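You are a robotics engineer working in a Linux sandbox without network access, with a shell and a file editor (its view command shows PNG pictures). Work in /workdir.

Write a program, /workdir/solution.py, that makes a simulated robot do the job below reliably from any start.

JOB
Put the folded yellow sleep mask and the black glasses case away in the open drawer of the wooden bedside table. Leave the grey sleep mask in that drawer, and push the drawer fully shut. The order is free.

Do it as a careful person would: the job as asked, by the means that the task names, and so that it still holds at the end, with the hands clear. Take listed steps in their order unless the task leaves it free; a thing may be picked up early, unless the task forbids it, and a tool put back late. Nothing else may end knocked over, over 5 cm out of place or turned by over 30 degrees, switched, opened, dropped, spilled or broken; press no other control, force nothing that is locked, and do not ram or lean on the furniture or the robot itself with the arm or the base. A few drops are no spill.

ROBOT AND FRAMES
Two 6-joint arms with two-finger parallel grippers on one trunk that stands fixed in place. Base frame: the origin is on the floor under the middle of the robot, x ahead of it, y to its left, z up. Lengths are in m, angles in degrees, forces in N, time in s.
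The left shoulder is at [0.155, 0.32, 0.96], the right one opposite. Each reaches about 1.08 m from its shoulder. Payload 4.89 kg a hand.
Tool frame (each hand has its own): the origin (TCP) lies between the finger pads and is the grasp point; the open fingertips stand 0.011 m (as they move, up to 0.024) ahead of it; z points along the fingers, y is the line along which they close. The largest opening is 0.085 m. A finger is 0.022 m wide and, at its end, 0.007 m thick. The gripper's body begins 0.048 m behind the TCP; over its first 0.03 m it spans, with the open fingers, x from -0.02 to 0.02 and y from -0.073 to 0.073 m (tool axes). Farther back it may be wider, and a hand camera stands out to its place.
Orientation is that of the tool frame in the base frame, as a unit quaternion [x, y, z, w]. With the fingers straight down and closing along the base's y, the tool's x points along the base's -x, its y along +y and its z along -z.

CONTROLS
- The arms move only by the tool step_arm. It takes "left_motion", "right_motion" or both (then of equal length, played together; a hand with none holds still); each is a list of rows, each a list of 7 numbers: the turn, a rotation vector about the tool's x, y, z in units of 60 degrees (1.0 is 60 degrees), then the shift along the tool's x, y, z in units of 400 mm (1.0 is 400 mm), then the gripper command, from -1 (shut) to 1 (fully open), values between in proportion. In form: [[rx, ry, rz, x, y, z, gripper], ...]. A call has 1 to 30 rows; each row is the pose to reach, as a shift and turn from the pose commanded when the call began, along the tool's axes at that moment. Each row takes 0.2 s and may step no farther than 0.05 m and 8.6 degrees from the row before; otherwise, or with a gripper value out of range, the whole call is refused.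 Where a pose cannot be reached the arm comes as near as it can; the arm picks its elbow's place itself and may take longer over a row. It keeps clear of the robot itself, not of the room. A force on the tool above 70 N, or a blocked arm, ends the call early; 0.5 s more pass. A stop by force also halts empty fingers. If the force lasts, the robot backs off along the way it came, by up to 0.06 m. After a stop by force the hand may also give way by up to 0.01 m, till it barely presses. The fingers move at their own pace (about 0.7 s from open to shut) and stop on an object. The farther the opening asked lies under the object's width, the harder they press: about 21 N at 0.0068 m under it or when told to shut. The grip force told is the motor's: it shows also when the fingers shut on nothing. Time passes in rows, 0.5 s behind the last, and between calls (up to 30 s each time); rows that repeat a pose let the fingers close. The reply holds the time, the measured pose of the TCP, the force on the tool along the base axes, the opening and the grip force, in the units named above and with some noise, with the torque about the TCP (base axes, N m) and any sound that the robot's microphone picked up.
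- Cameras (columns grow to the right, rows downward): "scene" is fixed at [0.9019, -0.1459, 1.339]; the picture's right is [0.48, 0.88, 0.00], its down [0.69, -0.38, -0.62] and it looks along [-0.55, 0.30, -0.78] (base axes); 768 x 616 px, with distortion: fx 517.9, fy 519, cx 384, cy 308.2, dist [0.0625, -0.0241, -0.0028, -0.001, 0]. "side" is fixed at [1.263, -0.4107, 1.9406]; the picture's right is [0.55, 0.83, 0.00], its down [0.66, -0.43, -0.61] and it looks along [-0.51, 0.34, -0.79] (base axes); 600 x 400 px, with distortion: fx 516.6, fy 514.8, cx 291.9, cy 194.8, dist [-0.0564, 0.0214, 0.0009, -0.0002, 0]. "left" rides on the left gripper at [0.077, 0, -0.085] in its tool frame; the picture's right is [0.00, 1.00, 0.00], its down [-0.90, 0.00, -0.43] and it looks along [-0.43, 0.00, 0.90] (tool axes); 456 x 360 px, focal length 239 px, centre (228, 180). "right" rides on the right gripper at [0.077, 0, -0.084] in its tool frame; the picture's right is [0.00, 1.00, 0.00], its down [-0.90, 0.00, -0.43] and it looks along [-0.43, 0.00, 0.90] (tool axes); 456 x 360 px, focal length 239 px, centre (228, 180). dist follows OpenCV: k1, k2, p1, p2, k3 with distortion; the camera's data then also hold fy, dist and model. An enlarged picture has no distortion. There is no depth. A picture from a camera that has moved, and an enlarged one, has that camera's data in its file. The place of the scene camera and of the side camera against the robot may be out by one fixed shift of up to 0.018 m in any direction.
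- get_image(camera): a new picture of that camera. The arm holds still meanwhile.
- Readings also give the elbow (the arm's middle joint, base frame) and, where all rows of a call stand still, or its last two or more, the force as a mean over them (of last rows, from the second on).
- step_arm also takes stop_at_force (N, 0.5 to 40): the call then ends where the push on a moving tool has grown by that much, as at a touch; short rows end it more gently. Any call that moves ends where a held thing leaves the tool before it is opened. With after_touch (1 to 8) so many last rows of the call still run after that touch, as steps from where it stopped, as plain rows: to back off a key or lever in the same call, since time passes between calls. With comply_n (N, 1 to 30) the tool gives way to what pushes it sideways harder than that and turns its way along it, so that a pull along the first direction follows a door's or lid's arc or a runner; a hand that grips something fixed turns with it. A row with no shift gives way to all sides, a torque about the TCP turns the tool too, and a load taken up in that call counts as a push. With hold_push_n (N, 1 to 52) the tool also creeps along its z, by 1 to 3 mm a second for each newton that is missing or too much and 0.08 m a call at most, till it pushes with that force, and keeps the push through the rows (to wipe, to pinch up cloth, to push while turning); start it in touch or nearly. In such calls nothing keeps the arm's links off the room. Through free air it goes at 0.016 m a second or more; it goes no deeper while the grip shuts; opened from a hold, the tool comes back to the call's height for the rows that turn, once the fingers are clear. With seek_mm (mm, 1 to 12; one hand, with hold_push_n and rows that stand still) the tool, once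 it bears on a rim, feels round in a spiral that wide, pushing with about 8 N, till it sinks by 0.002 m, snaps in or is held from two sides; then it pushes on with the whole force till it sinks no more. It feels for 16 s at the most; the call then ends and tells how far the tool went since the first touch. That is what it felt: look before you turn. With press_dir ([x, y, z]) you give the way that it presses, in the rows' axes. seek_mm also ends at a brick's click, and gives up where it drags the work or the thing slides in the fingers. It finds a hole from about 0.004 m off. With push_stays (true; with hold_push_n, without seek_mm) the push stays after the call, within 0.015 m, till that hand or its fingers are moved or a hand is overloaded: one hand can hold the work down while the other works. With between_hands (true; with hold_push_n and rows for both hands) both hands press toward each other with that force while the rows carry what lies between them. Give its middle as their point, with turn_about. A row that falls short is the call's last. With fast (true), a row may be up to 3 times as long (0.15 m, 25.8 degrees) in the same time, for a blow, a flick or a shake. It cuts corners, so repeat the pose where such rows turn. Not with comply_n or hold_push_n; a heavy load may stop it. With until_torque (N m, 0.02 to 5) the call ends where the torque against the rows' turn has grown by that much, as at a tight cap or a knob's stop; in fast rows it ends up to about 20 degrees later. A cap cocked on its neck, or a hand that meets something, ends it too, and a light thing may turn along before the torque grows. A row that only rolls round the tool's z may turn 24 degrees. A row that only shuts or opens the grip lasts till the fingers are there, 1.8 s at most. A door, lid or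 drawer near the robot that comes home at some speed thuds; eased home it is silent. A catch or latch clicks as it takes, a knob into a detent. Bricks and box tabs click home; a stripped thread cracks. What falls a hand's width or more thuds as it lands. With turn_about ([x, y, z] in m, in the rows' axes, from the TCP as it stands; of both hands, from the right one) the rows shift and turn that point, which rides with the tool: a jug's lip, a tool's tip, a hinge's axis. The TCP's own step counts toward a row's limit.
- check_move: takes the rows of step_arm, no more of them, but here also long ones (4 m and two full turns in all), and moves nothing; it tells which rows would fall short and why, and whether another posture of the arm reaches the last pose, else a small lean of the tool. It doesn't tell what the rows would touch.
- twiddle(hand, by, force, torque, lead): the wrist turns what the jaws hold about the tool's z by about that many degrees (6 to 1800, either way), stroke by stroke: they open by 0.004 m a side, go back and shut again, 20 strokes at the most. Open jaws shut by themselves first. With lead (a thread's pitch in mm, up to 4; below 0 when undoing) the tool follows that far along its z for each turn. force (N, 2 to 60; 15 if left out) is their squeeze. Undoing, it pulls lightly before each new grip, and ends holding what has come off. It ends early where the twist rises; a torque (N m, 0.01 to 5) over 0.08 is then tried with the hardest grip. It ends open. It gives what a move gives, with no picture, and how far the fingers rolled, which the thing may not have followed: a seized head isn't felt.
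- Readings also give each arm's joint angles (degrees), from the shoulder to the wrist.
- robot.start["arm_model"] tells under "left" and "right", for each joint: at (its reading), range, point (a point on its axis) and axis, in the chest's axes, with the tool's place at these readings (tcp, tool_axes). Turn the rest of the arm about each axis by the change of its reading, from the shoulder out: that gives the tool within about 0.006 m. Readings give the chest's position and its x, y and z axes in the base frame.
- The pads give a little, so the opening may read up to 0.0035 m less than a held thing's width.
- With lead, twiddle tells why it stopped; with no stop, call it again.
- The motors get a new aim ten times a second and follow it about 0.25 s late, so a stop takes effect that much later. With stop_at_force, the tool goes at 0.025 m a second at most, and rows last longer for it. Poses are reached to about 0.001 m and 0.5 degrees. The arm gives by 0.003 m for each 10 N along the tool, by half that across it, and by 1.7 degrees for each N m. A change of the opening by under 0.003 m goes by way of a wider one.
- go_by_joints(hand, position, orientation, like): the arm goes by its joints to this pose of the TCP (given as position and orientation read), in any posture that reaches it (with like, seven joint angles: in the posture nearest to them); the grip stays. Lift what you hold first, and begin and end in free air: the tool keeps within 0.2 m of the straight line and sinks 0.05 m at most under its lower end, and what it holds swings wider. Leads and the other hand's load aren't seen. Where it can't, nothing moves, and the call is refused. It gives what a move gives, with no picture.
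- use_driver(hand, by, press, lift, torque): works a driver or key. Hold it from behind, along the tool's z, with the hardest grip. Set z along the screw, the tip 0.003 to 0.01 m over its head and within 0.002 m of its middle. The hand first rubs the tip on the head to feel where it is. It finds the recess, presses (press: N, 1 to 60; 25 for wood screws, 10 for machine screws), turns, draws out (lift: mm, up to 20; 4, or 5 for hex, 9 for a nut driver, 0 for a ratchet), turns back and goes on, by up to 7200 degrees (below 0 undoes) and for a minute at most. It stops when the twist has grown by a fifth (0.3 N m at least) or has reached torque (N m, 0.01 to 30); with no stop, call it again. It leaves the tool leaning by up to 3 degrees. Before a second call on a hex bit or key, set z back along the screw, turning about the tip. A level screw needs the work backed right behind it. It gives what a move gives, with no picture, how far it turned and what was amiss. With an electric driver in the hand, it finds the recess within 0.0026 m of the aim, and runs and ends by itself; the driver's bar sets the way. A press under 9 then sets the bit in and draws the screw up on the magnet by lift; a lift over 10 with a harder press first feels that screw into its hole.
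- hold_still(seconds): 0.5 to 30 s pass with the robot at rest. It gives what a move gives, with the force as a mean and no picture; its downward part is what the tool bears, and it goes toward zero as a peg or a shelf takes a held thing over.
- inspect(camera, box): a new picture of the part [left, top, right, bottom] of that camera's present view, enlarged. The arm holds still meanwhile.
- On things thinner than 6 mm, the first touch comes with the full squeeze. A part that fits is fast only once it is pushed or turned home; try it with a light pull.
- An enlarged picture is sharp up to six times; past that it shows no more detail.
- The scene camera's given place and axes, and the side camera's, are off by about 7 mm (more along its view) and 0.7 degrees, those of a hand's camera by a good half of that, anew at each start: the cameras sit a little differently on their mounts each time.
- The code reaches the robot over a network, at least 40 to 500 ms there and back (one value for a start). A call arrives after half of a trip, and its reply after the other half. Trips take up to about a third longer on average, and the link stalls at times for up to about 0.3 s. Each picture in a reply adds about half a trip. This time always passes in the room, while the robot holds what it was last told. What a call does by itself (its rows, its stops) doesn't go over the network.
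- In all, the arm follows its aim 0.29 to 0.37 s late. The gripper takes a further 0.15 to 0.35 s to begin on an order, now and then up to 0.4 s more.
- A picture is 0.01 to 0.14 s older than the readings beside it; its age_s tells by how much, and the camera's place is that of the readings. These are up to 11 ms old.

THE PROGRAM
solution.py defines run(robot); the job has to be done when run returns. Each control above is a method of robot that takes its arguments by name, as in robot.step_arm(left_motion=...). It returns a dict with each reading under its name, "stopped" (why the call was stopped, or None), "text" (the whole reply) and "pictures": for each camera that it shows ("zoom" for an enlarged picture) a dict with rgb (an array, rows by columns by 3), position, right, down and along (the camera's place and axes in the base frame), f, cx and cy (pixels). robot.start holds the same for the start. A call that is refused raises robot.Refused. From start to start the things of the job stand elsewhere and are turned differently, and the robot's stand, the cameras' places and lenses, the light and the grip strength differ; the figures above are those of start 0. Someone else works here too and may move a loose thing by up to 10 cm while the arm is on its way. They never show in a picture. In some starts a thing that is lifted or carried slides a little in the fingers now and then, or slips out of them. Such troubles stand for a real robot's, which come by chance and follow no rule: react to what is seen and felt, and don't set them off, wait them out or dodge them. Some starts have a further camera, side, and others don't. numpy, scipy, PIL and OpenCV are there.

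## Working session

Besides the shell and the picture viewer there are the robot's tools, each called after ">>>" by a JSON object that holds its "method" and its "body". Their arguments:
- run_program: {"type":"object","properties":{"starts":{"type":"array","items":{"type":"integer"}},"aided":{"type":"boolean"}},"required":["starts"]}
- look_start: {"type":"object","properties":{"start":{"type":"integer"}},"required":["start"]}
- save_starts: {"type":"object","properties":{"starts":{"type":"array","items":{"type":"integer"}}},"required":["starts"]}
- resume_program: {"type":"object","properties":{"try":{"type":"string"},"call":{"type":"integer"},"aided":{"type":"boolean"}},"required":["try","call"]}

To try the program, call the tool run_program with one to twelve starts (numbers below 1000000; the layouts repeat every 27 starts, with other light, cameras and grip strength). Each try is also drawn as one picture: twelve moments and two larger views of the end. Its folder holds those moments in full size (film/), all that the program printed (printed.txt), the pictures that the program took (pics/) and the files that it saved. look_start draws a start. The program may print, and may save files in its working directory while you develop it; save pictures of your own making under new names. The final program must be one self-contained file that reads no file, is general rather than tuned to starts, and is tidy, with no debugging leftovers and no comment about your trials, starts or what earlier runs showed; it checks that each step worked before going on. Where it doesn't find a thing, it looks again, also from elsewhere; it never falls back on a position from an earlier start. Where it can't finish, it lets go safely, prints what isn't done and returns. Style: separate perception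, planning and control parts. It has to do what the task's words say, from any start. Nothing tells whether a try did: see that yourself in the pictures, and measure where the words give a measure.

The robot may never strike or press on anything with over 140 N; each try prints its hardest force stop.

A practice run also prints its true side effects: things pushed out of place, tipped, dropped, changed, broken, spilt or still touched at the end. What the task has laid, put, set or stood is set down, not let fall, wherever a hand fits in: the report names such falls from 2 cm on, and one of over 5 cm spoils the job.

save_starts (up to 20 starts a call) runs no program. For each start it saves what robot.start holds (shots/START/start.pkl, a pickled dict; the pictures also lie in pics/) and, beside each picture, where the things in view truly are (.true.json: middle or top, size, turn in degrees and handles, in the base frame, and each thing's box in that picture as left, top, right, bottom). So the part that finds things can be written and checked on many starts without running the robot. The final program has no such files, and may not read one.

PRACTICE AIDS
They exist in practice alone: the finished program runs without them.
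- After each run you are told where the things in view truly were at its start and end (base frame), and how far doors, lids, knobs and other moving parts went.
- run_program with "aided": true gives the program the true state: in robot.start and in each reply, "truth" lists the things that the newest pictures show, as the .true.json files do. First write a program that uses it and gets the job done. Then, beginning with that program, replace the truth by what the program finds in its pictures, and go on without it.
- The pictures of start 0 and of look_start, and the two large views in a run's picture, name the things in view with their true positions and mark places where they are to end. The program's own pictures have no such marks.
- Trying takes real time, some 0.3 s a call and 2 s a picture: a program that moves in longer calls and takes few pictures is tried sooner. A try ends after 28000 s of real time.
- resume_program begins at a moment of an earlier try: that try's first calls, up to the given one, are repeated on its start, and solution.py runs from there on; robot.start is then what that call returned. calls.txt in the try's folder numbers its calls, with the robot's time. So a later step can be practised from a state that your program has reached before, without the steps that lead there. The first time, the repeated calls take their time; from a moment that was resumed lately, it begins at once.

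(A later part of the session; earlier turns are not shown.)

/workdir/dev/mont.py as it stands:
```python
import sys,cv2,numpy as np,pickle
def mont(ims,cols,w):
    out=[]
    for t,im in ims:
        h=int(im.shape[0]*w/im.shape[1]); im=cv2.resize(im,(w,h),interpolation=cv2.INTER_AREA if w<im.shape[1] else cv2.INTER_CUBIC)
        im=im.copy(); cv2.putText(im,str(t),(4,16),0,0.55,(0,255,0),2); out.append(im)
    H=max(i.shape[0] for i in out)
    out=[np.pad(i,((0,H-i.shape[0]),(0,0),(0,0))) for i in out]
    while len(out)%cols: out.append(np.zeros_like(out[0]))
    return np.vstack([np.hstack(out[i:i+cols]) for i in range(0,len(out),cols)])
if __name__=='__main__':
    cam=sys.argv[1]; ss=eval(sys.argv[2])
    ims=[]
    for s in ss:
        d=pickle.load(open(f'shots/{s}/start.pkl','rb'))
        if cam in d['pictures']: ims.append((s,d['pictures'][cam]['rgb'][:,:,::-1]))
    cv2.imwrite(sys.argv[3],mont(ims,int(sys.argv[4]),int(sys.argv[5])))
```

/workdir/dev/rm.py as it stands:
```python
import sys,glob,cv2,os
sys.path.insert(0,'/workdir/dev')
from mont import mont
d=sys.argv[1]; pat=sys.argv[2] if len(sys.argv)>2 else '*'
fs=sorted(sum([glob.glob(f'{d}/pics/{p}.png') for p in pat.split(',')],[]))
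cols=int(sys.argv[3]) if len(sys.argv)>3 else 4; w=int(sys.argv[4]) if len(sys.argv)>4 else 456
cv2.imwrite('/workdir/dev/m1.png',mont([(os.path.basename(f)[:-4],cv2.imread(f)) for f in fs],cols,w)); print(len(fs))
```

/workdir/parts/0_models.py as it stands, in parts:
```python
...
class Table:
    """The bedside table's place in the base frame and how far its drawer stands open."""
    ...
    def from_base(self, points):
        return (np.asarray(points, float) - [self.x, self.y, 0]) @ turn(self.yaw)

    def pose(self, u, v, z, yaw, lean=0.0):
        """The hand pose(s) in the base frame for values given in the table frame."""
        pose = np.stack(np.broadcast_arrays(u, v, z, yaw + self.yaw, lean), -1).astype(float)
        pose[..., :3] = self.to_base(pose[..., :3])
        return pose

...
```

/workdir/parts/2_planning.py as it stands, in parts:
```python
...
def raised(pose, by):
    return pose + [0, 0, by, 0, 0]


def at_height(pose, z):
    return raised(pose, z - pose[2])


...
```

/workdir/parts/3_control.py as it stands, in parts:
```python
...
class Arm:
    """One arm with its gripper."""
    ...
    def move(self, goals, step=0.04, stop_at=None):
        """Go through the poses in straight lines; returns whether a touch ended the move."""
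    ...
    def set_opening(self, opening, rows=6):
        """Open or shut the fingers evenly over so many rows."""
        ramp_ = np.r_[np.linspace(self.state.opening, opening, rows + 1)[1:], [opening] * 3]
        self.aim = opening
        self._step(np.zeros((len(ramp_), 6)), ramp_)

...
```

>>> {"method": "run_program", "body": {"starts": [2], "aided": true}}

```text
start 2: the program ran to its end; ended at 196 s after 71 calls; force stops 0; side effects: the machine was left at fault (strap fault mask yellow); picture: runs/010_start2/film.png
truly, at the start (base frame, m): yellow sleep mask middle [0.541, -0.205, 0.498]; bedside drawer top [0.511, 0.294, 0.307], turned -45.0 degrees; glasses case middle [0.618, 0.473, 0.493], turned -137.0 degrees; bedside drawer middle [0.493, 0.276, 0.338], slid to 0.198 (shut 0.0, open 0.27)
truly, at the end (base frame, m): yellow sleep mask middle [0.606, 0.364, 0.32]; glasses case middle [0.685, 0.326, 0.327], turned -106.0 degrees; bedside drawer middle [0.633, 0.416, 0.338], slid to 0.0 (shut 0.0, open 0.27); grey sleep mask middle [0.534, 0.423, 0.315]
truly, parts that move: bedside drawer slides from 0 (shut) to 270 (open) mm: 198 at the start, -0 to 198 on the way, 0 at the end
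0104 F=[0.6, 0.3, -0.2]  
   [49] 125.4 l n=21  T=[-0.085, -0.0344, 0.547] w=0.0104 F=[0.1, 0.7, -0.5]  
  in hand 22 TRUE [-0.0929, -0.0241, 0.537] yaw False tilt None z 0.566
   [51] 130.2 l n=20 {'stop': 5} T=[-0.0859, -0.029, 0.448] w=0.0104 F=[-0.2, 0.5, 0.0]  
   [52] 135.0 l n=20 {'stop': 5} T=[-0.0857, -0.0271, 0.3643] w=0.0104 F=[-0.4, 0.4, -0.2]  
   [53] 137.2 l n=7 {'stop': 3} T=[-0.0836, -0.0296, 0.3514] w=0.0104 F=[-0.1, 0.3, 0.3]  
   [54] 140.0 l n=13 {'stop': 3} T=[-0.0837, -0.0299, 0.3385] w=0.0104 F=[-0.8, 1.2, 1.4] stopped in row 11 (left hand): the force on the tool changed by as muc 
  in hand 23 TRUE [-0.0922, -0.0191, 0.329] yaw False tilt None z 0.357
   [56] 143.3 l n=9  T=[-0.0849, -0.0298, 0.3379] w=0.0704 F=[-0.5, 0.0, -0.1]  
   [57] 147.4 l n=17 {'stop': 12} T=[-0.0854, -0.0298, 0.4219] w=0.0704 F=[0.9, 0.4, -0.3]  
   [58] 151.4 l n=16 {'stop': 12} T=[-0.0858, -0.0314, 0.4928] w=0.0704 F=[-0.9, -0.2, -0.9]  
   [59] 153.2 l n=5  T=[-0.0846, -0.0307, 0.5788] w=0.0704 F=[0.1, 0.7, 0.0]  
   [60] 156.6 l n=13  T=[0.0454, -0.0007, 0.6534] w=0.0704 F=[-0.5, 0.3, 0.2]  
   [61] 159.1 l n=6  T=[0.0454, -0.0007, 0.6534] w=0.0854 F=[-0.4, -0.3, 0.5]  
  measure_table 24 ([0.5215, 0.302, 45.1484, 0.1991], [3.1, -1.2, 6.9, -0.6, 2.1, 2.3], ('err', [-1.0, 1.8]))
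  find 24 glasses case 0.65 [-0.0776, -0.1, 0.307, 32.0] TRUE [-0.0656, -0.0985, 0.327] yaw -151.1 tilt 1 z [0.306, 0.348]
  find 24 yellow sleep mask 0.68 [-0.0896, -0.028, 0.307, 120.0] TRUE [-0.0944, -0.0157, 0.32] yaw False tilt None z 0.345
  find 24 grey sleep mask 0.93 [-0.0896, 0.078, 0.307, 184.0] TRUE [-0.1034, 0.077, 0.315] yaw False tilt None z 0.327
   [63] 168.2 l n=6  T=[0.0454, -0.0009, 0.6534] w=0.0000 F=[0.0, -0.5, -0.4]  
   [64] 171.8 l n=14  T=[-0.223, -0.0632, 0.4817] w=0.0000 F=[0.3, 0.6, 0.6]  
   [65] 175.9 l n=17 {'stop': 5} T=[-0.2237, -0.0587, 0.4064] w=0.0000 F=[-0.2, -0.3, 1.1]  
   [66] 181.1 l n=22 {'stop': 20} T=[-0.124, -0.0577, 0.412] w=0.0000 F=[-2.1, -4.1, 0.2]  
   [67] 186.1 l n=21 {'stop': 20} T=[-0.0313, -0.0581, 0.4118] w=0.0000 F=[-3.3, -1.8, -0.5]  
   [68] 189.4 l n=13 {'stop': 10} T=[-0.0121, -0.0579, 0.4111] w=0.0000 F=[-2.1, -3.6, -0.4]  
   [69] 191.0 l n=12 {'stop': 10} T=[-0.0116, -0.0586, 0.4109] w=0.0000 F=[-2.3, -0.5, 0.1] stopped in row 5 (left hand): the force on the tool changed by as much 
blocked True short by 0.001498417794719509
   [70] 195.4 l n=18  T=[-0.0621, -0.0578, 0.6585] w=0.0000 F=[0.0, -0.1, -0.6]  
cpu 43 s
```

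```bash
cd /workdir; head -75 runs/010_start2/printed.txt | cut -c1-200; ls runs/010_start2 runs/010_start2/film; python3 dev/rm.py runs/010_start2 '*_left' 5 380
```

```text
  find_table 0.519 0.299 45 1.38
  find 7 glasses case 0.67 [0.196, 0.039, 0.4725, 0.0] TRUE [0.1926, 0.053, 0.493] yaw 178.0 tilt 1 z [0.472, 0.514]
  find 7 glasses case 0.48 [-0.09, -0.332, 0.49, 0.0] TRUE [0.1926, 0.053, 0.493] yaw 178.0 tilt 1 z [0.472, 0.514]
  find 7 glasses case 0.94 [0.192, 0.043, 0.4725, -2.0] TRUE [0.1926, 0.053, 0.493] yaw 178.0 tilt 1 z [0.472, 0.514]
  find 7 glasses case 0.57 [0.2, 0.055, 0.4725, 0.0] TRUE [0.1926, 0.053, 0.493] yaw 178.0 tilt 1 z [0.472, 0.514]
  find 7 glasses case 0.32 [-0.078, -0.292, 0.49, 0.0] TRUE [0.1926, 0.053, 0.493] yaw 178.0 tilt 1 z [0.472, 0.514]
   [9] 14.5 r n=17  T=[-0.5585, -0.5766, 0.8839] w=0.0852 F=[0.0, -0.1, 0.5]  
   [10] 17.5 l n=11  T=[0.0439, -0.0016, 0.6509] w=0.0852 F=[-0.4, 0.0, 0.8]  
  measure_table 8 ([0.5212, 0.302, 45.1577, 0.1989], [3.0, -1.3, 6.8, -0.5, 2.2, 2.1], ('err', [-0.8, 1.6]))
  find 8 glasses case 0.50 [-0.0874, 0.056, 0.307, 148.0] TRUE [0.1895, 0.0519, 0.493] yaw 177.8 tilt 1 z [0.472, 0.514]
  find 8 yellow sleep mask 0.29 [-0.0874, 0.076, 0.307, 182.0] TRUE [-0.3455, -0.3716, 0.498] yaw False tilt None z 0.51
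  find 8 grey sleep mask 0.96 [-0.0894, 0.076, 0.307, 182.0] TRUE [-0.1032, 0.0768, 0.315] yaw False tilt None z 0.327
   [12] 26.8 l n=9  T=[0.1945, 0.0452, 0.59] w=0.0852 F=[0.1, -0.2, 0.5]  
  find 9 glasses case 0.97 [0.192, 0.051, 0.4725, -2.0] TRUE [0.1895, 0.0519, 0.493] yaw 177.8 tilt 1 z [0.472, 0.514]
  measure_case [0.1915, 0.0514, 0.4725, -1.5538]
   [14] 29.0 l n=4  T=[0.1908, 0.0494, 0.5383] w=0.0852 F=[-0.3, 0.1, 0.2]  
  find 10 glasses case 0.96 [0.1955, 0.0514, 0.4725, -2.0] TRUE [0.1895, 0.0519, 0.493] yaw 177.8 tilt 1 z [0.472, 0.514]
  measure_case [0.1917, 0.0508, 0.4725, -1.7645]
   [16] 31.4 l n=3  T=[0.1919, 0.0506, 0.5394] w=0.0852 F=[-0.2, 0.2, 0.2]  
   [17] 35.3 l n=16 {'stop': 4} T=[0.1924, 0.0528, 0.4982] w=0.0852 F=[0.2, -0.9, 0.1]  
  find 11 glasses case 0.77 [0.1917, 0.0528, 0.4725, -2.0] TRUE [0.1895, 0.0519, 0.493] yaw 177.8 tilt 1 z [0.472, 0.514]
  measure_case [0.1923, 0.0524, 0.4725, -0.9981]
   [19] 39.7 l n=9  T=[0.1921, 0.0525, 0.4994] w=0.0700 F=[-1.1, -0.3, 2.2]  
   [20] 41.3 l n=4  T=[0.1921, 0.0525, 0.4994] w=0.0700 F=[-0.1, 0.0, 2.7]  
   [21] 43.5 l n=7  T=[0.1918, 0.0513, 0.5438] w=0.0691 F=[-0.1, 0.4, 0.1]  
   [22] 48.2 l n=17  T=[-0.0856, -0.0911, 0.5439] w=0.0691 F=[0.4, -0.2, -1.2]  
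  in hand 12 TRUE [-0.0852, -0.0958, 0.537] yaw -149.2 tilt 1 z [0.516, 0.558]
   [24] 53.5 l n=22 {'stop': 5} T=[-0.0843, -0.0881, 0.4372] w=0.0691 F=[-1.2, 0.1, -0.6]  
   [25] 58.7 l n=22 {'stop': 5} T=[-0.0656, -0.0887, 0.359] w=0.0691 F=[-0.3, -0.3, -0.5]  
   [26] 60.8 l n=7 {'stop': 3} T=[-0.0667, -0.0897, 0.3454] w=0.0691 F=[-0.2, 0.8, -0.5]  
   [27] 63.5 l n=13 {'stop': 3} T=[-0.0661, -0.0914, 0.3335] w=0.0691 F=[-0.1, 0.1, 0.6] stopped in row 11 (left hand): the force on the tool changed by as muc 
  in hand 13 TRUE [-0.0662, -0.0966, 0.327] yaw -149.2 tilt 1 z [0.306, 0.348]
   [29] 66.9 l n=9  T=[-0.0661, -0.0914, 0.3335] w=0.0764 F=[0.3, -0.1, -0.2]  
   [30] 71.0 l n=17 {'stop': 12} T=[-0.0649, -0.0898, 0.4176] w=0.0764 F=[0.2, 0.4, 0.6]  
   [31] 75.2 l n=17 {'stop': 12} T=[-0.0654, -0.0902, 0.4924] w=0.0764 F=[-0.7, 1.0, -0.7]  
   [32] 77.0 l n=5  T=[-0.0655, -0.091, 0.5812] w=0.0764 F=[1.0, 0.2, 0.1]  
   [33] 79.7 l n=10  T=[0.045, -0.0003, 0.6515] w=0.0764 F=[0.1, 0.1, 0.3]  
   [34] 81.7 l n=6  T=[0.045, -0.0004, 0.6515] w=0.0851 F=[-0.1, 0.6, -0.7]  
  measure_table 14 ([0.5215, 0.3018, 45.1029, 0.199], [2.7, -1.1, 6.8, -0.3, 2.0, 2.0], ('err', [-1.0, 1.9]))
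  find 14 glasses case 0.78 [-0.0775, -0.1, 0.307, 32.0] TRUE [-0.0662, -0.0962, 0.327] yaw -149.1 tilt 1 z [0.306, 0.347]
  find 14 yellow sleep mask 0.29 [-0.0875, 0.078, 0.307, 184.0] TRUE [-0.3453, -0.3715, 0.498] yaw False tilt None z 0.51
  find 14 grey sleep mask 0.96 [-0.0895, 0.076, 0.307, 182.0] TRUE [-0.1033, 0.0771, 0.315] yaw False tilt None z 0.327
  find 18 yellow sleep mask 0.84 [-0.318, -0.388, 0.49, 160.0] TRUE [-0.3453, -0.3715, 0.498] yaw False tilt None z 0.51
  find 18 yellow sleep mask 0.86 [-0.33, -0.372, 0.49, 158.0] TRUE [-0.3453, -0.3715, 0.498] yaw False tilt None z 0.51
  find 18 yellow sleep mask 0.92 [-0.326, -0.368, 0.49, 160.0] TRUE [-0.3453, -0.3715, 0.498] yaw False tilt None z 0.51
   [40] 100.6 l n=18  T=[-0.3299, -0.3745, 0.5938] w=0.0851 F=[-0.4, 1.3, 0.1]  
  find 19 yellow sleep mask 0.87 [-0.332, -0.376, 0.49, 158.0] TRUE [-0.3453, -0.3715, 0.498] yaw False tilt None z 0.51
   [42] 103.7 l n=4  T=[-0.3318, -0.3766, 0.5483] w=0.0851 F=[0.4, 0.3, 0.4]  
  find 20 yellow sleep mask 0.85 [-0.332, -0.376, 0.49, 158.0] TRUE [-0.3453, -0.3715, 0.498] yaw False tilt None z 0.51
   [44] 107.3 l n=6  T=[-0.3313, -0.3725, 0.5221] w=0.0851 F=[0.6, -0.1, -0.4]  
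   [45] 110.2 l n=17 {'stop': 3} T=[-0.3317, -0.3745, 0.5064] w=0.0851 F=[-1.1, -0.2, 1.8] stopped in row 11 (left hand): the force on the tool changed by as muc 
  find 21 yellow sleep mask 0.71 [-0.332, -0.374, 0.49, 160.0] TRUE [-0.3446, -0.3708, 0.496] yaw False tilt None z 0.507
   [47] 118.1 l n=27 {'hold': 4} T=[-0.3314, -0.3755, 0.5201] w=0.0104 F=[-0.6, -0.1, 4.1]  
   [48] 120.1 l n=6  T=[-0.3314, -0.3739, 0.5486] w=0.0104 F=[0.6, 0.3, -0.2]  
   [49] 125.4 l n=21  T=[-0.085, -0.0344, 0.547] w=0.0104 F=[0.1, 0.7, -0.5]  
  in hand 22 TRUE [-0.0929, -0.0241, 0.537] yaw False tilt None z 0.566
   [51] 130.2 l n=20 {'stop': 5} T=[-0.0859, -0.029, 0.448] w=0.0104 F=[-0.2, 0.5, 0.0]  
   [52] 135.0 l n=20 {'stop': 5} T=[-0.0857, -0.0271, 0.3643] w=0.0104 F=[-0.4, 0.4, -0.2]  
   [53] 137.2 l n=7 {'stop': 3} T=[-0.0836, -0.0296, 0.3514] w=0.0104 F=[-0.1, 0.3, 0.3]  
   [54] 140.0 l n=13 {'stop': 3} T=[-0.0837, -0.0299, 0.3385] w=0.0104 F=[-0.8, 1.2, 1.4] stopped in row 11 (left hand): the force on the tool changed by as muc 
  in hand 23 TRUE [-0.0922, -0.0191, 0.329] yaw False tilt None z 0.357
   [56] 143.3 l n=9  T=[-0.0849, -0.0298, 0.3379] w=0.0704 F=[-0.5, 0.0, -0.1]  
   [57] 147.4 l n=17 {'stop': 12} T=[-0.0854, -0.0298, 0.4219] w=0.0704 F=[0.9, 0.4, -0.3]  
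   [58] 151.4 l n=16 {'stop': 12} T=[-0.0858, -0.0314, 0.4928] w=0.0704 F=[-0.9, -0.2, -0.9]  
   [59] 153.2 l n=5  T=[-0.0846, -0.0307, 0.5788] w=0.0704 F=[0.1, 0.7, 0.0]  
   [60] 156.6 l n=13  T=[0.0454, -0.0007, 0.6534] w=0.0704 F=[-0.5, 0.3, 0.2]  
   [61] 159.1 l n=6  T=[0.0454, -0.0007, 0.6534] w=0.0854 F=[-0.4, -0.3, 0.5]  
  measure_table 24 ([0.5215, 0.302, 45.1484, 0.1991], [3.1, -1.2, 6.9, -0.6, 2.1, 2.3], ('err', [-1.0, 1.8]))
  find 24 glasses case 0.65 [-0.0776, -0.1, 0.307, 32.0] TRUE [-0.0656, -0.0985, 0.327] yaw -151.1 tilt 1 z [0.306, 0.348]
  find 24 yellow sleep mask 0.68 [-0.0896, -0.028, 0.307, 120.0] TRUE [-0.0944, -0.0157, 0.32] yaw False tilt None z 0.345
  find 24 grey sleep mask 0.93 [-0.0896, 0.078, 0.307, 184.0] TRUE [-0.1034, 0.077, 0.315] yaw False tilt None z 0.327
   [63] 168.2 l n=6  T=[0.0454, -0.0009, 0.6534] w=0.0000 F=[0.0, -0.5, -0.4]  
   [64] 171.8 l n=14  T=[-0.223, -0.0632, 0.4817] w=0.0000 F=[0.3, 0.6, 0.6]  
   [65] 175.9 l n=17 {'stop': 5} T=[-0.2237, -0.0587, 0.4064] w=0.0000 F=[-0.2, -0.3, 1.1]  
   [66] 181.1 l n=22 {'stop': 20} T=[-0.124, -0.0577, 0.412] w=0.0000 F=[-2.1, -4.1, 0.2]  
runs/010_start2:
calls.txt
film
film.png
pics
printed.txt
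rec.pkl
solution.py

runs/010_start2/film:
00_0s.png
01_6s.png
02_27s.png
03_48s.png
04_59s.png
05_75s.png
06_86s.png
07_107s.png
08_125s.png
09_151s.png
10_181s.png
11_196s.png
18
```

View /workdir/dev/m1.png

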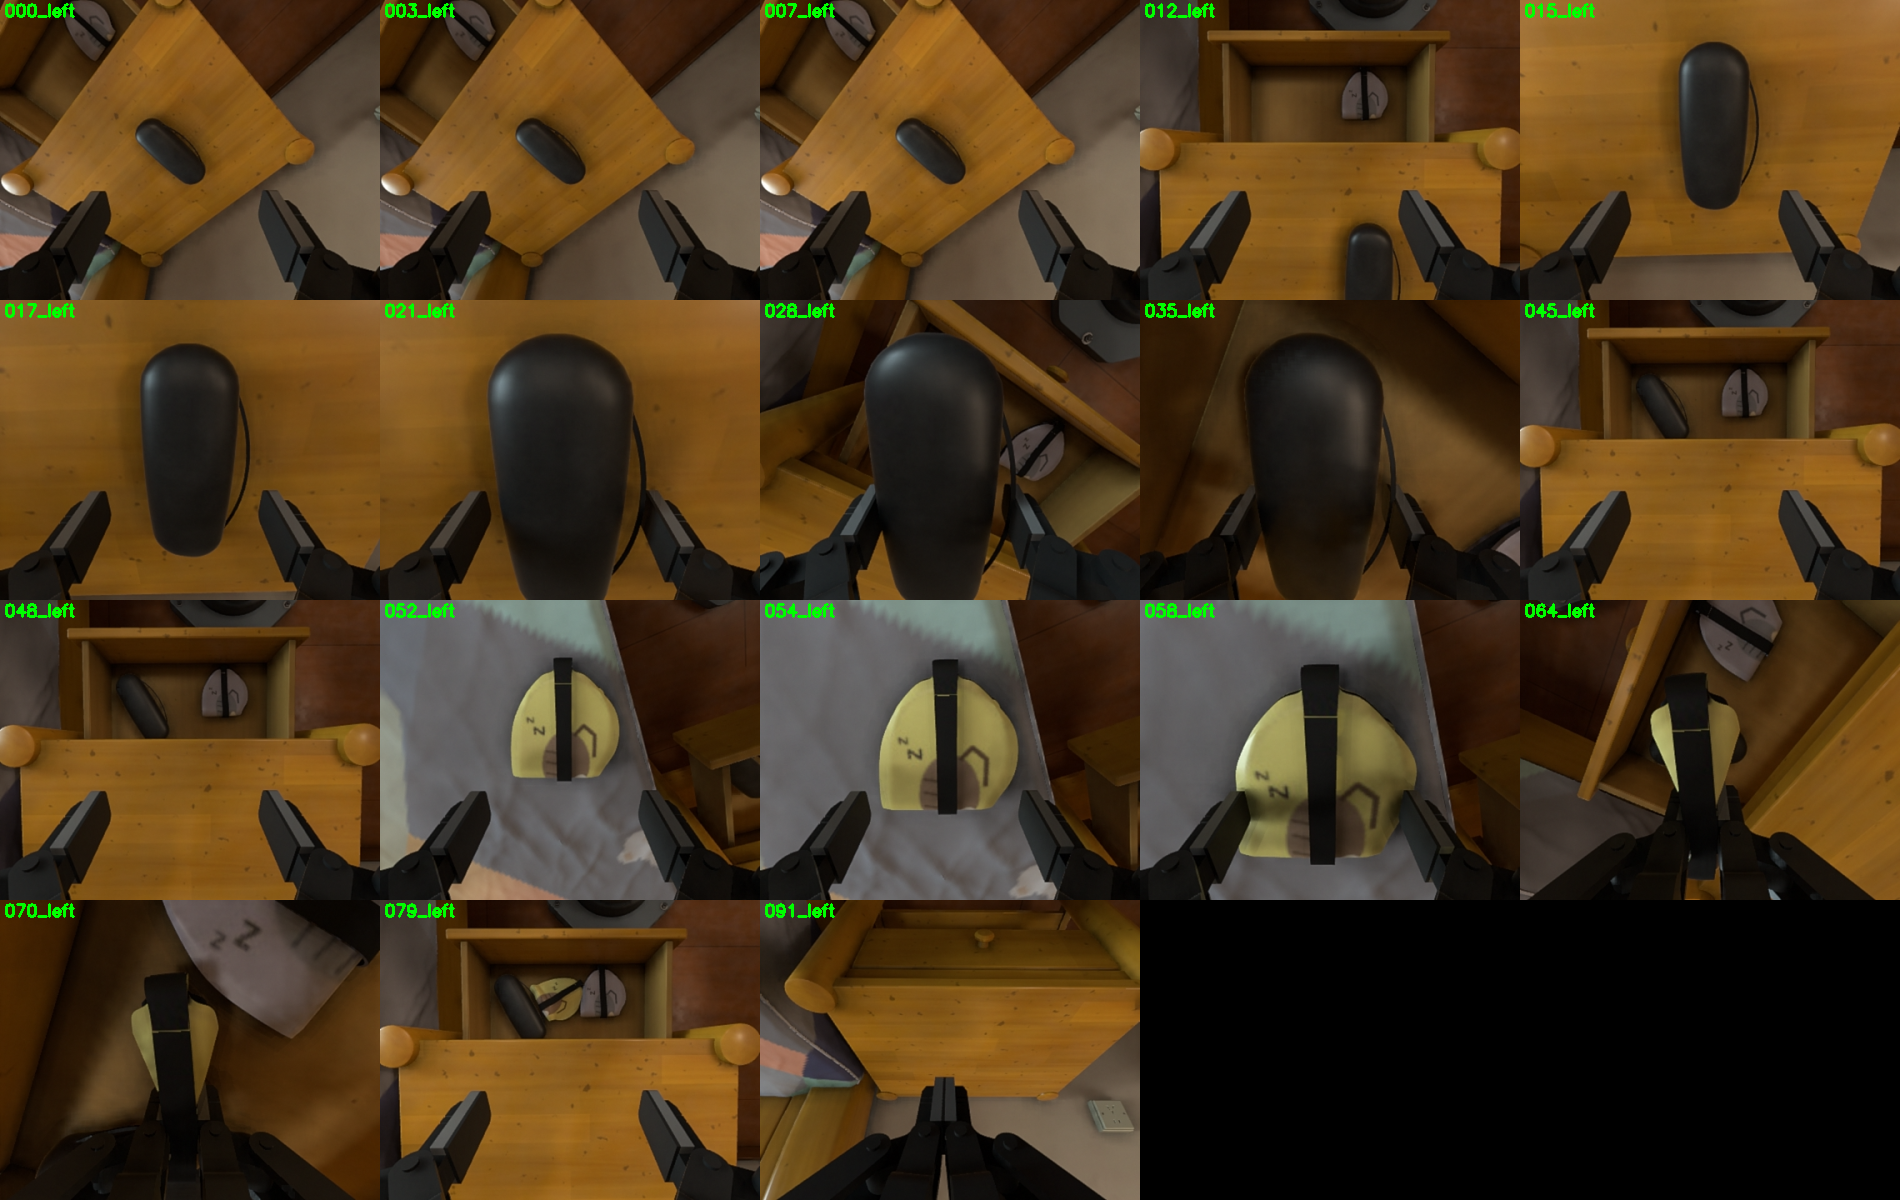

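```bash
cd /workdir; sed -n '44,64p' runs/010_start2/calls.txt | cut -c1-150; cat > solution.py <<'E'
def run(robot):
    robot.hold_still(seconds=1)
E
python3 - <<'E'
import cv2,numpy as np
im=cv2.imread('/workdir/runs/010_start2/pics/079_left.png')[60:190,120:320]
cv2.imwrite('/workdir/dev/m1.png',cv2.resize((255*(im/255.)**0.7).astype(np.uint8),None,fx=4,fy=4,interpolation=cv2.INTER_CUBIC))
E
```

```text
44 107.3 s step_arm
45 110.2 s step_arm
46 110.2 s get_image
47 118.1 s step_arm
48 120.1 s step_arm
49 125.4 s step_arm
50 125.5 s get_image
51 130.2 s step_arm
52 135.0 s step_arm
53 137.2 s step_arm
54 140.0 s step_arm
55 140.1 s get_image
56 143.3 s step_arm
57 147.4 s step_arm
58 151.4 s step_arm
59 153.2 s step_arm
60 156.6 s step_arm
61 159.1 s step_arm
62 159.2 s get_image
63 168.2 s step_arm
64 171.8 s step_arm
```

View /workdir/dev/m1.png

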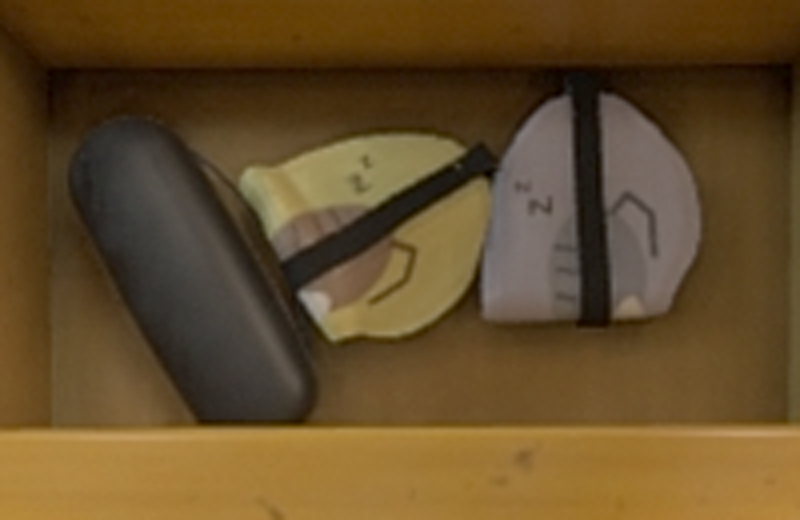

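>>> {"method": "resume_program", "body": {"try": "010_start2", "call": 61, "aided": true}}

```text
start 2: the program ran to its end; ended at 164 s after 1 calls; force stops 0; side effects: the machine was left at fault (strap fault mask yellow); picture: runs/011_start2/film.png
truly, at the start (base frame, m): yellow sleep mask middle [0.541, -0.205, 0.498]; bedside drawer top [0.511, 0.294, 0.307], turned -45.0 degrees; glasses case middle [0.618, 0.473, 0.493], turned -137.0 degrees; bedside drawer middle [0.493, 0.276, 0.338], slid to 0.198 (shut 0.0, open 0.27)
truly, at the end (base frame, m): yellow sleep mask middle [0.465, 0.224, 0.321]; bedside drawer top [0.511, 0.294, 0.307], turned -45.0 degrees; glasses case middle [0.539, 0.188, 0.327], turned -106.0 degrees; bedside drawer middle [0.493, 0.276, 0.338], slid to 0.198 (shut 0.0, open 0.27); grey sleep mask middle [0.394, 0.283, 0.315]
truly, parts that move: bedside drawer slides from 0 (shut) to 270 (open) mm: 198 at the start, 198 to 198 on the way, 198 at the end
```

>>> {"method": "resume_program", "body": {"try": "010_start2", "call": 49, "aided": true}}

```text
start 2: the program ran to its end; ended at 129 s after 1 calls; force stops 0; side effects: mask yellow is still touched; picture: runs/012_start2/film.png
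truly, at the start (base frame, m): yellow sleep mask middle [0.541, -0.205, 0.498]; bedside drawer top [0.511, 0.294, 0.307], turned -45.0 degrees; glasses case middle [0.618, 0.473, 0.493], turned -137.0 degrees; bedside drawer middle [0.493, 0.276, 0.338], slid to 0.198 (shut 0.0, open 0.27)
truly, at the end (base frame, m): yellow sleep mask middle [0.472, 0.219, 0.537]; bedside drawer top [0.511, 0.294, 0.307], turned -45.0 degrees; glasses case middle [0.542, 0.187, 0.327], turned -104.0 degrees; bedside drawer middle [0.493, 0.276, 0.338], slid to 0.198 (shut 0.0, open 0.27); grey sleep mask middle [0.394, 0.283, 0.315]
truly, parts that move: bedside drawer slides from 0 (shut) to 270 (open) mm: 198 at the start, 198 to 198 on the way, 198 at the end
```

>>> {"method": "resume_program", "body": {"try": "010_start2", "call": 54, "aided": true}}

```text
start 2: the program ran to its end; ended at 143 s after 1 calls; force stops 0; side effects: mask yellow is still touched; picture: runs/013_start2/film.png
truly, at the start (base frame, m): yellow sleep mask middle [0.541, -0.205, 0.498]; bedside drawer top [0.511, 0.294, 0.307], turned -45.0 degrees; glasses case middle [0.618, 0.473, 0.493], turned -137.0 degrees; bedside drawer middle [0.493, 0.276, 0.338], slid to 0.198 (shut 0.0, open 0.27)
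truly, at the end (base frame, m): yellow sleep mask middle [0.469, 0.224, 0.329]; bedside drawer top [0.511, 0.294, 0.307], turned -45.0 degrees; glasses case middle [0.539, 0.188, 0.327], turned -106.0 degrees; bedside drawer middle [0.493, 0.276, 0.338], slid to 0.198 (shut 0.0, open 0.27); grey sleep mask middle [0.394, 0.283, 0.315]
truly, parts that move: bedside drawer slides from 0 (shut) to 270 (open) mm: 198 at the start, 198 to 198 on the way, 198 at the end
```

```bash
cd /workdir; cat dev/lib0.py > solution.py; cat >> solution.py <<'E'
def run(robot):
    robot.get_image(camera='left')
    r=robot.hold_still(seconds=1)
    print(r['text'])
    for t in r.get('truth',[]): print(t)
E
```

```text
(no output)
```

>>> {"method": "resume_program", "body": {"try": "010_start2", "call": 56, "aided": true}}

```text
start 2: the program ran to its end; ended at 148 s after 2 calls; force stops 0; side effects: mask yellow is still touched; the machine was left at fault (strap fault mask yellow); picture: runs/014_start2/film.png
truly, at the start (base frame, m): yellow sleep mask middle [0.541, -0.205, 0.498]; bedside drawer top [0.511, 0.294, 0.307], turned -45.0 degrees; glasses case middle [0.618, 0.473, 0.493], turned -137.0 degrees; bedside drawer middle [0.493, 0.276, 0.338], slid to 0.198 (shut 0.0, open 0.27)
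truly, at the end (base frame, m): yellow sleep mask middle [0.466, 0.225, 0.322]; bedside drawer top [0.511, 0.294, 0.307], turned -45.0 degrees; glasses case middle [0.539, 0.188, 0.327], turned -106.0 degrees; bedside drawer middle [0.493, 0.276, 0.338], slid to 0.198 (shut 0.0, open 0.27); grey sleep mask middle [0.394, 0.283, 0.315]
truly, parts that move: bedside drawer slides from 0 (shut) to 270 (open) mm: 198 at the start, 198 to 198 on the way, 198 at the end
time: 147.9
left_position: [0.4821, 0.2216, 0.3383]
left_orientation: [0.131, 0.991, 0.0, -0.001]
left_contact_force: [-0.5, 0.6, -0.2]
left_mean force: [-0.02, -0.02, 0.22]
left_moment: [0.01, -0.02, 0.0]
left_grip_width: 0.0703
left_grip_force: 0.1
left_joint angles: [8.5, 89.4, 0.0, 102.1, 191.4, 90.0, -6.5]
left_elbow: [0.4801, 0.349, 0.965]
right_position: [0.5322, -0.5031, 0.8841]
right_orientation: [0.087, 0.996, 0.0, 0.0]
right_contact_force: [-0.1, -0.5, 0.3]
right_mean force: [-0.06, 0.04, -0.1]
right_moment: [0.0, -0.01, 0.0]
right_grip_width: 0.0852
right_grip_force: 0.0
right_joint angles: [-26.2, 8.4, 0.0, 122.0, 130.4, 90.0, -16.2]
right_elbow: [0.1179, -0.441, 1.3789]
chest position: [-0.0, -0.0001, 0.96]
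chest axes: [[1.0, 0.0, 0.0], [0.0, 1.0, 0.0], [0.0, 0.0, 1.0]]
{'name': 'yellow sleep mask', 'centre': [0.466, 0.225, 0.322], 'corners': [[0.519, 0.244, 0.326], [0.455, 0.268, 0.315], [0.408, 0.232, 0.318], [0.493, 0.17, 0.331]], 'top_z': 0.345}
{'name': 'bedside drawer', 'top': [0.511, 0.294, 0.307], 'size': [0.344, 0.315], 'yaw': -45.0}
{'name': 'glasses case', 'centre': [0.539, 0.188, 0.327], 'size': [0.159, 0.064, 0.04], 'yaw': -106.0, 'tilt': 15, 'foot_top_z': [0.299, 0.355]}
{'name': 'bedside drawer', 'centre': [0.493, 0.276, 0.338], 'handles': [[0.376, 0.159, 0.352]], 'moves': 'slides', 'axis': [-0.71, -0.71, 0.0], 'now': 0.198, 'shut_open': [0.0, 0.27]}
{'name': 'grey sleep mask', 'centre': [0.394, 0.283, 0.315], 'corners': [[0.402, 0.342, 0.317], [0.348, 0.296, 0.31], [0.36, 0.236, 0.316], [0.463, 0.285, 0.317]], 'top_z': 0.327}
```

>>> {"method": "resume_program", "body": {"try": "010_start2", "call": 57, "aided": true}}

```text
start 2: the program ran to its end; ended at 152 s after 2 calls; force stops 0; side effects: the machine was left at fault (strap fault mask yellow); picture: runs/015_start2/film.png
truly, at the start (base frame, m): yellow sleep mask middle [0.541, -0.205, 0.498]; bedside drawer top [0.511, 0.294, 0.307], turned -45.0 degrees; glasses case middle [0.618, 0.473, 0.493], turned -137.0 degrees; bedside drawer middle [0.493, 0.276, 0.338], slid to 0.198 (shut 0.0, open 0.27)
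truly, at the end (base frame, m): yellow sleep mask middle [0.465, 0.224, 0.321]; bedside drawer top [0.511, 0.294, 0.307], turned -45.0 degrees; glasses case middle [0.539, 0.188, 0.327], turned -106.0 degrees; bedside drawer middle [0.493, 0.276, 0.338], slid to 0.198 (shut 0.0, open 0.27); grey sleep mask middle [0.394, 0.283, 0.315]
truly, parts that move: bedside drawer slides from 0 (shut) to 270 (open) mm: 198 at the start, 198 to 198 on the way, 198 at the end
time: 152.0
left_position: [0.4819, 0.2208, 0.4214]
left_orientation: [0.131, 0.991, 0.0, -0.001]
left_contact_force: [0.0, 0.8, -0.4]
left_mean force: [0.08, -0.06, -0.03]
left_moment: [-0.02, 0.02, -0.01]
left_grip_width: 0.0704
left_grip_force: 0.0
left_joint angles: [8.6, 77.8, 0.0, 112.2, 190.0, 90.0, -6.4]
left_elbow: [0.47, 0.3534, 1.0509]
right_position: [0.5323, -0.5033, 0.884]
right_orientation: [0.087, 0.996, 0.0, 0.0]
right_contact_force: [-0.4, -0.1, 0.4]
right_mean force: [-0.03, -0.14, 0.07]
right_moment: [-0.01, 0.01, -0.02]
right_grip_width: 0.0852
right_grip_force: 0.0
right_joint angles: [-26.2, 8.4, 0.0, 122.0, 130.4, 90.0, -16.2]
right_elbow: [0.1201, -0.4418, 1.3784]
chest position: [-0.0, -0.0001, 0.96]
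chest axes: [[1.0, 0.0, 0.0], [0.0, 1.0, 0.0], [0.0, 0.0, 1.0]]
{'name': 'yellow sleep mask', 'centre': [0.465, 0.224, 0.321], 'corners': [[0.519, 0.244, 0.327], [0.455, 0.268, 0.315], [0.408, 0.231, 0.316], [0.495, 0.168, 0.333]], 'top_z': 0.345}
{'name': 'bedside drawer', 'top': [0.511, 0.294, 0.307], 'size': [0.344, 0.315], 'yaw': -45.0}
{'name': 'glasses case', 'centre': [0.539, 0.188, 0.327], 'size': [0.159, 0.064, 0.04], 'yaw': -106.0, 'tilt': 15, 'foot_top_z': [0.299, 0.355]}
{'name': 'bedside drawer', 'centre': [0.493, 0.276, 0.338], 'handles': [[0.376, 0.159, 0.352]], 'moves': 'slides', 'axis': [-0.71, -0.71, 0.0], 'now': 0.198, 'shut_open': [0.0, 0.27]}
{'name': 'grey sleep mask', 'centre': [0.394, 0.283, 0.315], 'corners': [[0.402, 0.342, 0.317], [0.348, 0.296, 0.31], [0.36, 0.236, 0.316], [0.463, 0.285, 0.316]], 'top_z': 0.327}
```

```bash
cd /workdir; ls runs/014_start2/pics runs/015_start2/pics; python3 - <<'E'
import cv2,numpy as np,glob
ims=[cv2.imread(sorted(glob.glob(f'/workdir/runs/{r}/pics/*left.png'))[-1]) for r in('014_start2','015_start2')]
im=np.hstack(ims)
cv2.imwrite('/workdir/dev/m1.png',cv2.resize((255*(im/255.)**0.65).astype(np.uint8),None,fx=1.6,fy=1.6,interpolation=cv2.INTER_CUBIC))
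E
grep -h "mask" runs/005_start1/printed.txt | cut -c1-200| tail -5; grep -h "mask" runs/008_start4/printed.txt | cut -c1-200| tail -5
```

```text
runs/014_start2/pics:
076_left.json
076_left.png

runs/015_start2/pics:
078_left.json
078_left.png
   mask [-0.332 -0.378  0.503] [[-0.274, -0.369, 0.496], [-0.337, -0.335, 0.493], [-0.388, -0.366, 0.5], [-0.305, -0.433, 0.497]] 0.521
   mask [-0.331 -0.379  0.506] [[-0.279, -0.381, 0.493], [-0.378, -0.354, 0.513], [-0.387, -0.372, 0.511], [-0.304, -0.421, 0.496]] 0.53
   mask [-0.331 -0.382  0.508] [[-0.284, -0.385, 0.495], [-0.377, -0.356, 0.517], [-0.385, -0.378, 0.513], [-0.301, -0.414, 0.504]] 0.535
   mask [-0.33  -0.381  0.562] [[-0.28, -0.389, 0.571], [-0.38, -0.353, 0.57], [-0.384, -0.373, 0.566], [-0.3, -0.413, 0.56]] 0.591
   mask [-0.33  -0.381  0.562] [[-0.28, -0.389, 0.571], [-0.38, -0.353, 0.57], [-0.384, -0.373, 0.566], [-0.3, -0.413, 0.56]] 0.591
   mask [-0.075 -0.088  0.328] [[-0.059, -0.135, 0.323], [-0.065, -0.03, 0.336], [-0.08, -0.029, 0.337], [-0.093, -0.135, 0.31]] 0.356
   mask [-0.075 -0.086  0.324] [[-0.066, -0.028, 0.323], [-0.081, -0.028, 0.323], [-0.105, -0.138, 0.315], [-0.052, -0.134, 0.328]] 0.352
   mask [-0.073 -0.088  0.315] [[-0.032, -0.064, 0.318], [-0.083, -0.03, 0.315], [-0.119, -0.14, 0.315], [-0.037, -0.136, 0.317]] 0.328
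   mask [-0.073 -0.088  0.315] [[-0.032, -0.064, 0.318], [-0.083, -0.03, 0.315], [-0.119, -0.14, 0.315], [-0.037, -0.136, 0.317]] 0.328
   mask [-0.073 -0.088  0.315] [[-0.032, -0.064, 0.318], [-0.083, -0.03, 0.315], [-0.119, -0.14, 0.315], [-0.037, -0.136, 0.317]] 0.328
```

View /workdir/dev/m1.png

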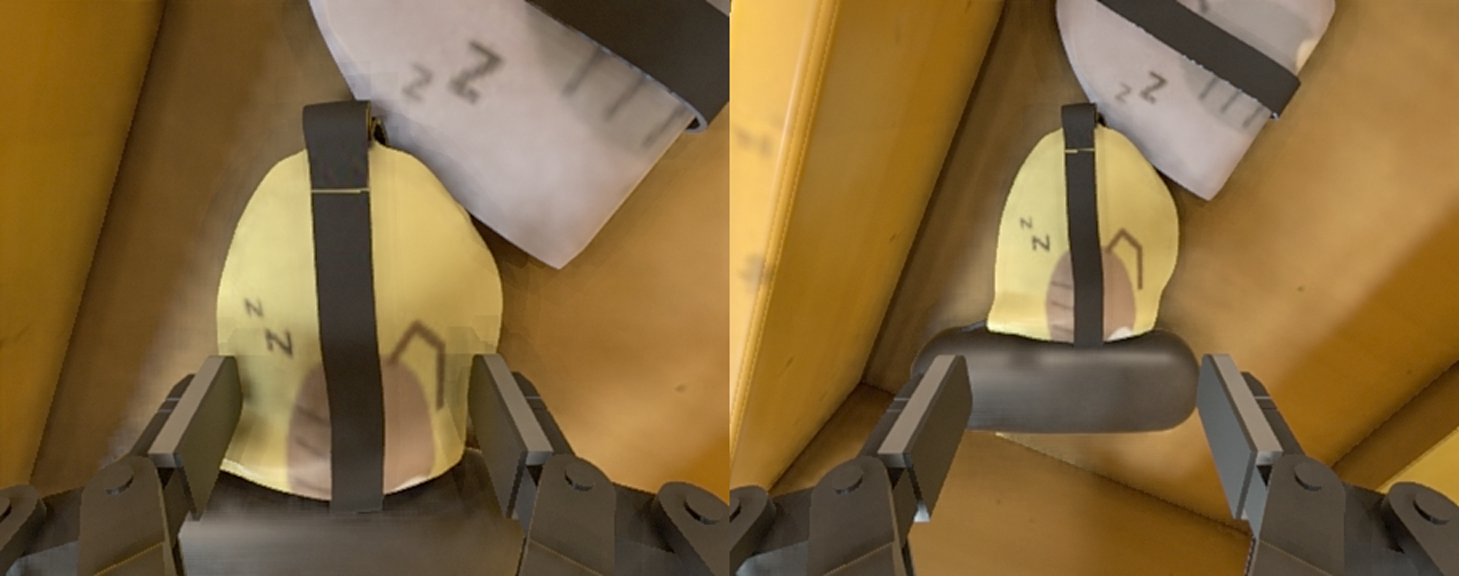

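```bash
cd /workdir; cat > dev/x1.py <<'E'
def run(robot):
    T=Table(0.5215,0.302,45.1,0.199); A=Arm(robot,'left'); A.aim=0
    u,v,z,yaw=TARGET
    p=T.pose(u,v,z,yaw)
    A.move([at_height(A.pose,0.56),at_height(p,0.56)],0.025)
    A.move([raised(p,0.04)],0.02,stop_at=5)
    print(A.move([raised(p,-0.004)],0.002,stop_at=3),T.from_base(A.pose[:3]))
    A.set_opening(0.07); A.move([raised(A.pose,0.07)],0.01)
    r=robot.get_image(camera='left')
    for t in r['truth']:
        if 'corners' in t: print(t['name'],np.round(T.from_base(t['corners']),3).tolist(),t['top_z'])
        if 'tilt' in t: print(t)
    A.move([at_height(A.pose,0.6)],0.03)
E
cat > dev/x.sh <<'E'
#!/bin/bash
cd /workdir; cat parts/[0-9]_*.py > solution.py; echo "$2" >> solution.py; cat dev/$1 >> solution.py
E
chmod +x dev/x.sh; dev/x.sh x1.py "TARGET=(0.15,-0.05,0.5045,124)"
```

```text
(no output)
```

>>> {"method": "resume_program", "body": {"try": "010_start2", "call": 49, "aided": true}}

```text
start 2: the program ran to its end; ended at 152 s after 8 calls; force stops 0; side effects: none; picture: runs/016_start2/film.png
truly, at the start (base frame, m): yellow sleep mask middle [0.541, -0.205, 0.498]; bedside drawer top [0.511, 0.294, 0.307], turned -45.0 degrees; glasses case middle [0.618, 0.473, 0.493], turned -137.0 degrees; bedside drawer middle [0.493, 0.276, 0.338], slid to 0.198 (shut 0.0, open 0.27)
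truly, at the end (base frame, m): yellow sleep mask middle [0.651, 0.375, 0.481]; bedside drawer top [0.511, 0.294, 0.307], turned -45.0 degrees; glasses case middle [0.542, 0.187, 0.327], turned -104.0 degrees; bedside drawer middle [0.493, 0.276, 0.338], slid to 0.198 (shut 0.0, open 0.27); grey sleep mask middle [0.394, 0.283, 0.315]
truly, parts that move: bedside drawer slides from 0 (shut) to 270 (open) mm: 198 at the start, 198 to 198 on the way, 198 at the end
True [ 0.14939205 -0.05187961  0.5038    ]
yellow sleep mask [[0.199, -0.061, 0.483], [0.157, 0.004, 0.482], [0.104, 0.002, 0.481], [0.133, -0.108, 0.482]] 0.494
{'name': 'glasses case', 'centre': [0.542, 0.187, 0.327], 'size': [0.159, 0.064, 0.04], 'yaw': -104.0, 'tilt': 1, 'foot_top_z': [0.306, 0.348]}
grey sleep mask [[-0.055, 0.112, 0.317], [-0.127, 0.119, 0.31], [-0.161, 0.068, 0.317], [-0.053, 0.029, 0.317]] 0.327
```

```bash
cd /workdir; dev/x.sh x1.py "TARGET=(-0.095,0.074,0.339,140)"
```

```text
(no output)
```

>>> {"method": "resume_program", "body": {"try": "010_start2", "call": 49, "aided": true}}

```text
start 2: the program ran to its end; ended at 153 s after 8 calls; force stops 0; side effects: none; picture: runs/017_start2/film.png
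truly, at the start (base frame, m): yellow sleep mask middle [0.541, -0.205, 0.498]; bedside drawer top [0.511, 0.294, 0.307], turned -45.0 degrees; glasses case middle [0.618, 0.473, 0.493], turned -137.0 degrees; bedside drawer middle [0.493, 0.276, 0.338], slid to 0.198 (shut 0.0, open 0.27)
truly, at the end (base frame, m): yellow sleep mask middle [0.379, 0.313, 0.325]; bedside drawer top [0.511, 0.294, 0.307], turned -45.0 degrees; glasses case middle [0.542, 0.187, 0.327], turned -104.0 degrees; bedside drawer middle [0.493, 0.276, 0.338], slid to 0.198 (shut 0.0, open 0.27); grey sleep mask middle [0.394, 0.283, 0.314]
truly, parts that move: bedside drawer slides from 0 (shut) to 270 (open) mm: 198 at the start, 198 to 198 on the way, 198 at the end
True [-0.09483607  0.07363403  0.3455    ]
yellow sleep mask [[-0.034, 0.116, 0.322], [-0.093, 0.156, 0.315], [-0.147, 0.129, 0.322], [-0.07, 0.048, 0.337]] 0.345
{'name': 'glasses case', 'centre': [0.542, 0.187, 0.327], 'size': [0.159, 0.064, 0.04], 'yaw': -104.0, 'tilt': 1, 'foot_top_z': [0.306, 0.348]}
grey sleep mask [[-0.054, 0.112, 0.313], [-0.127, 0.119, 0.31], [-0.161, 0.068, 0.317], [-0.053, 0.029, 0.317]] 0.324
```

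```bash
cd /workdir; dev/x.sh x1.py "TARGET=(-0.094,-0.012,0.339,128)"
```

```text
(no output)
```

>>> {"method": "resume_program", "body": {"try": "010_start2", "call": 49, "aided": true}}

```text
start 2: the program ran to its end; ended at 158 s after 8 calls; force stops 0; side effects: none; picture: runs/018_start2/film.png
truly, at the start (base frame, m): yellow sleep mask middle [0.541, -0.205, 0.498]; bedside drawer top [0.511, 0.294, 0.307], turned -45.0 degrees; glasses case middle [0.618, 0.473, 0.493], turned -137.0 degrees; bedside drawer middle [0.493, 0.276, 0.338], slid to 0.198 (shut 0.0, open 0.27)
truly, at the end (base frame, m): yellow sleep mask middle [0.458, 0.213, 0.315]; bedside drawer top [0.511, 0.294, 0.307], turned -45.0 degrees; glasses case middle [0.542, 0.188, 0.327], turned -104.0 degrees; bedside drawer middle [0.493, 0.276, 0.338], slid to 0.198 (shut 0.0, open 0.27); grey sleep mask middle [0.394, 0.283, 0.315]
truly, parts that move: bedside drawer slides from 0 (shut) to 270 (open) mm: 198 at the start, 198 to 198 on the way, 198 at the end
True [-0.09251139 -0.01242506  0.3377    ]
yellow sleep mask [[-0.049, -0.026, 0.315], [-0.095, 0.027, 0.316], [-0.155, 0.015, 0.311], [-0.103, -0.086, 0.314]] 0.328
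{'name': 'glasses case', 'centre': [0.542, 0.188, 0.327], 'size': [0.159, 0.064, 0.04], 'yaw': -104.0, 'tilt': 0, 'foot_top_z': [0.307, 0.347]}
grey sleep mask [[-0.055, 0.112, 0.316], [-0.127, 0.119, 0.31], [-0.161, 0.068, 0.317], [-0.053, 0.029, 0.317]] 0.327
```

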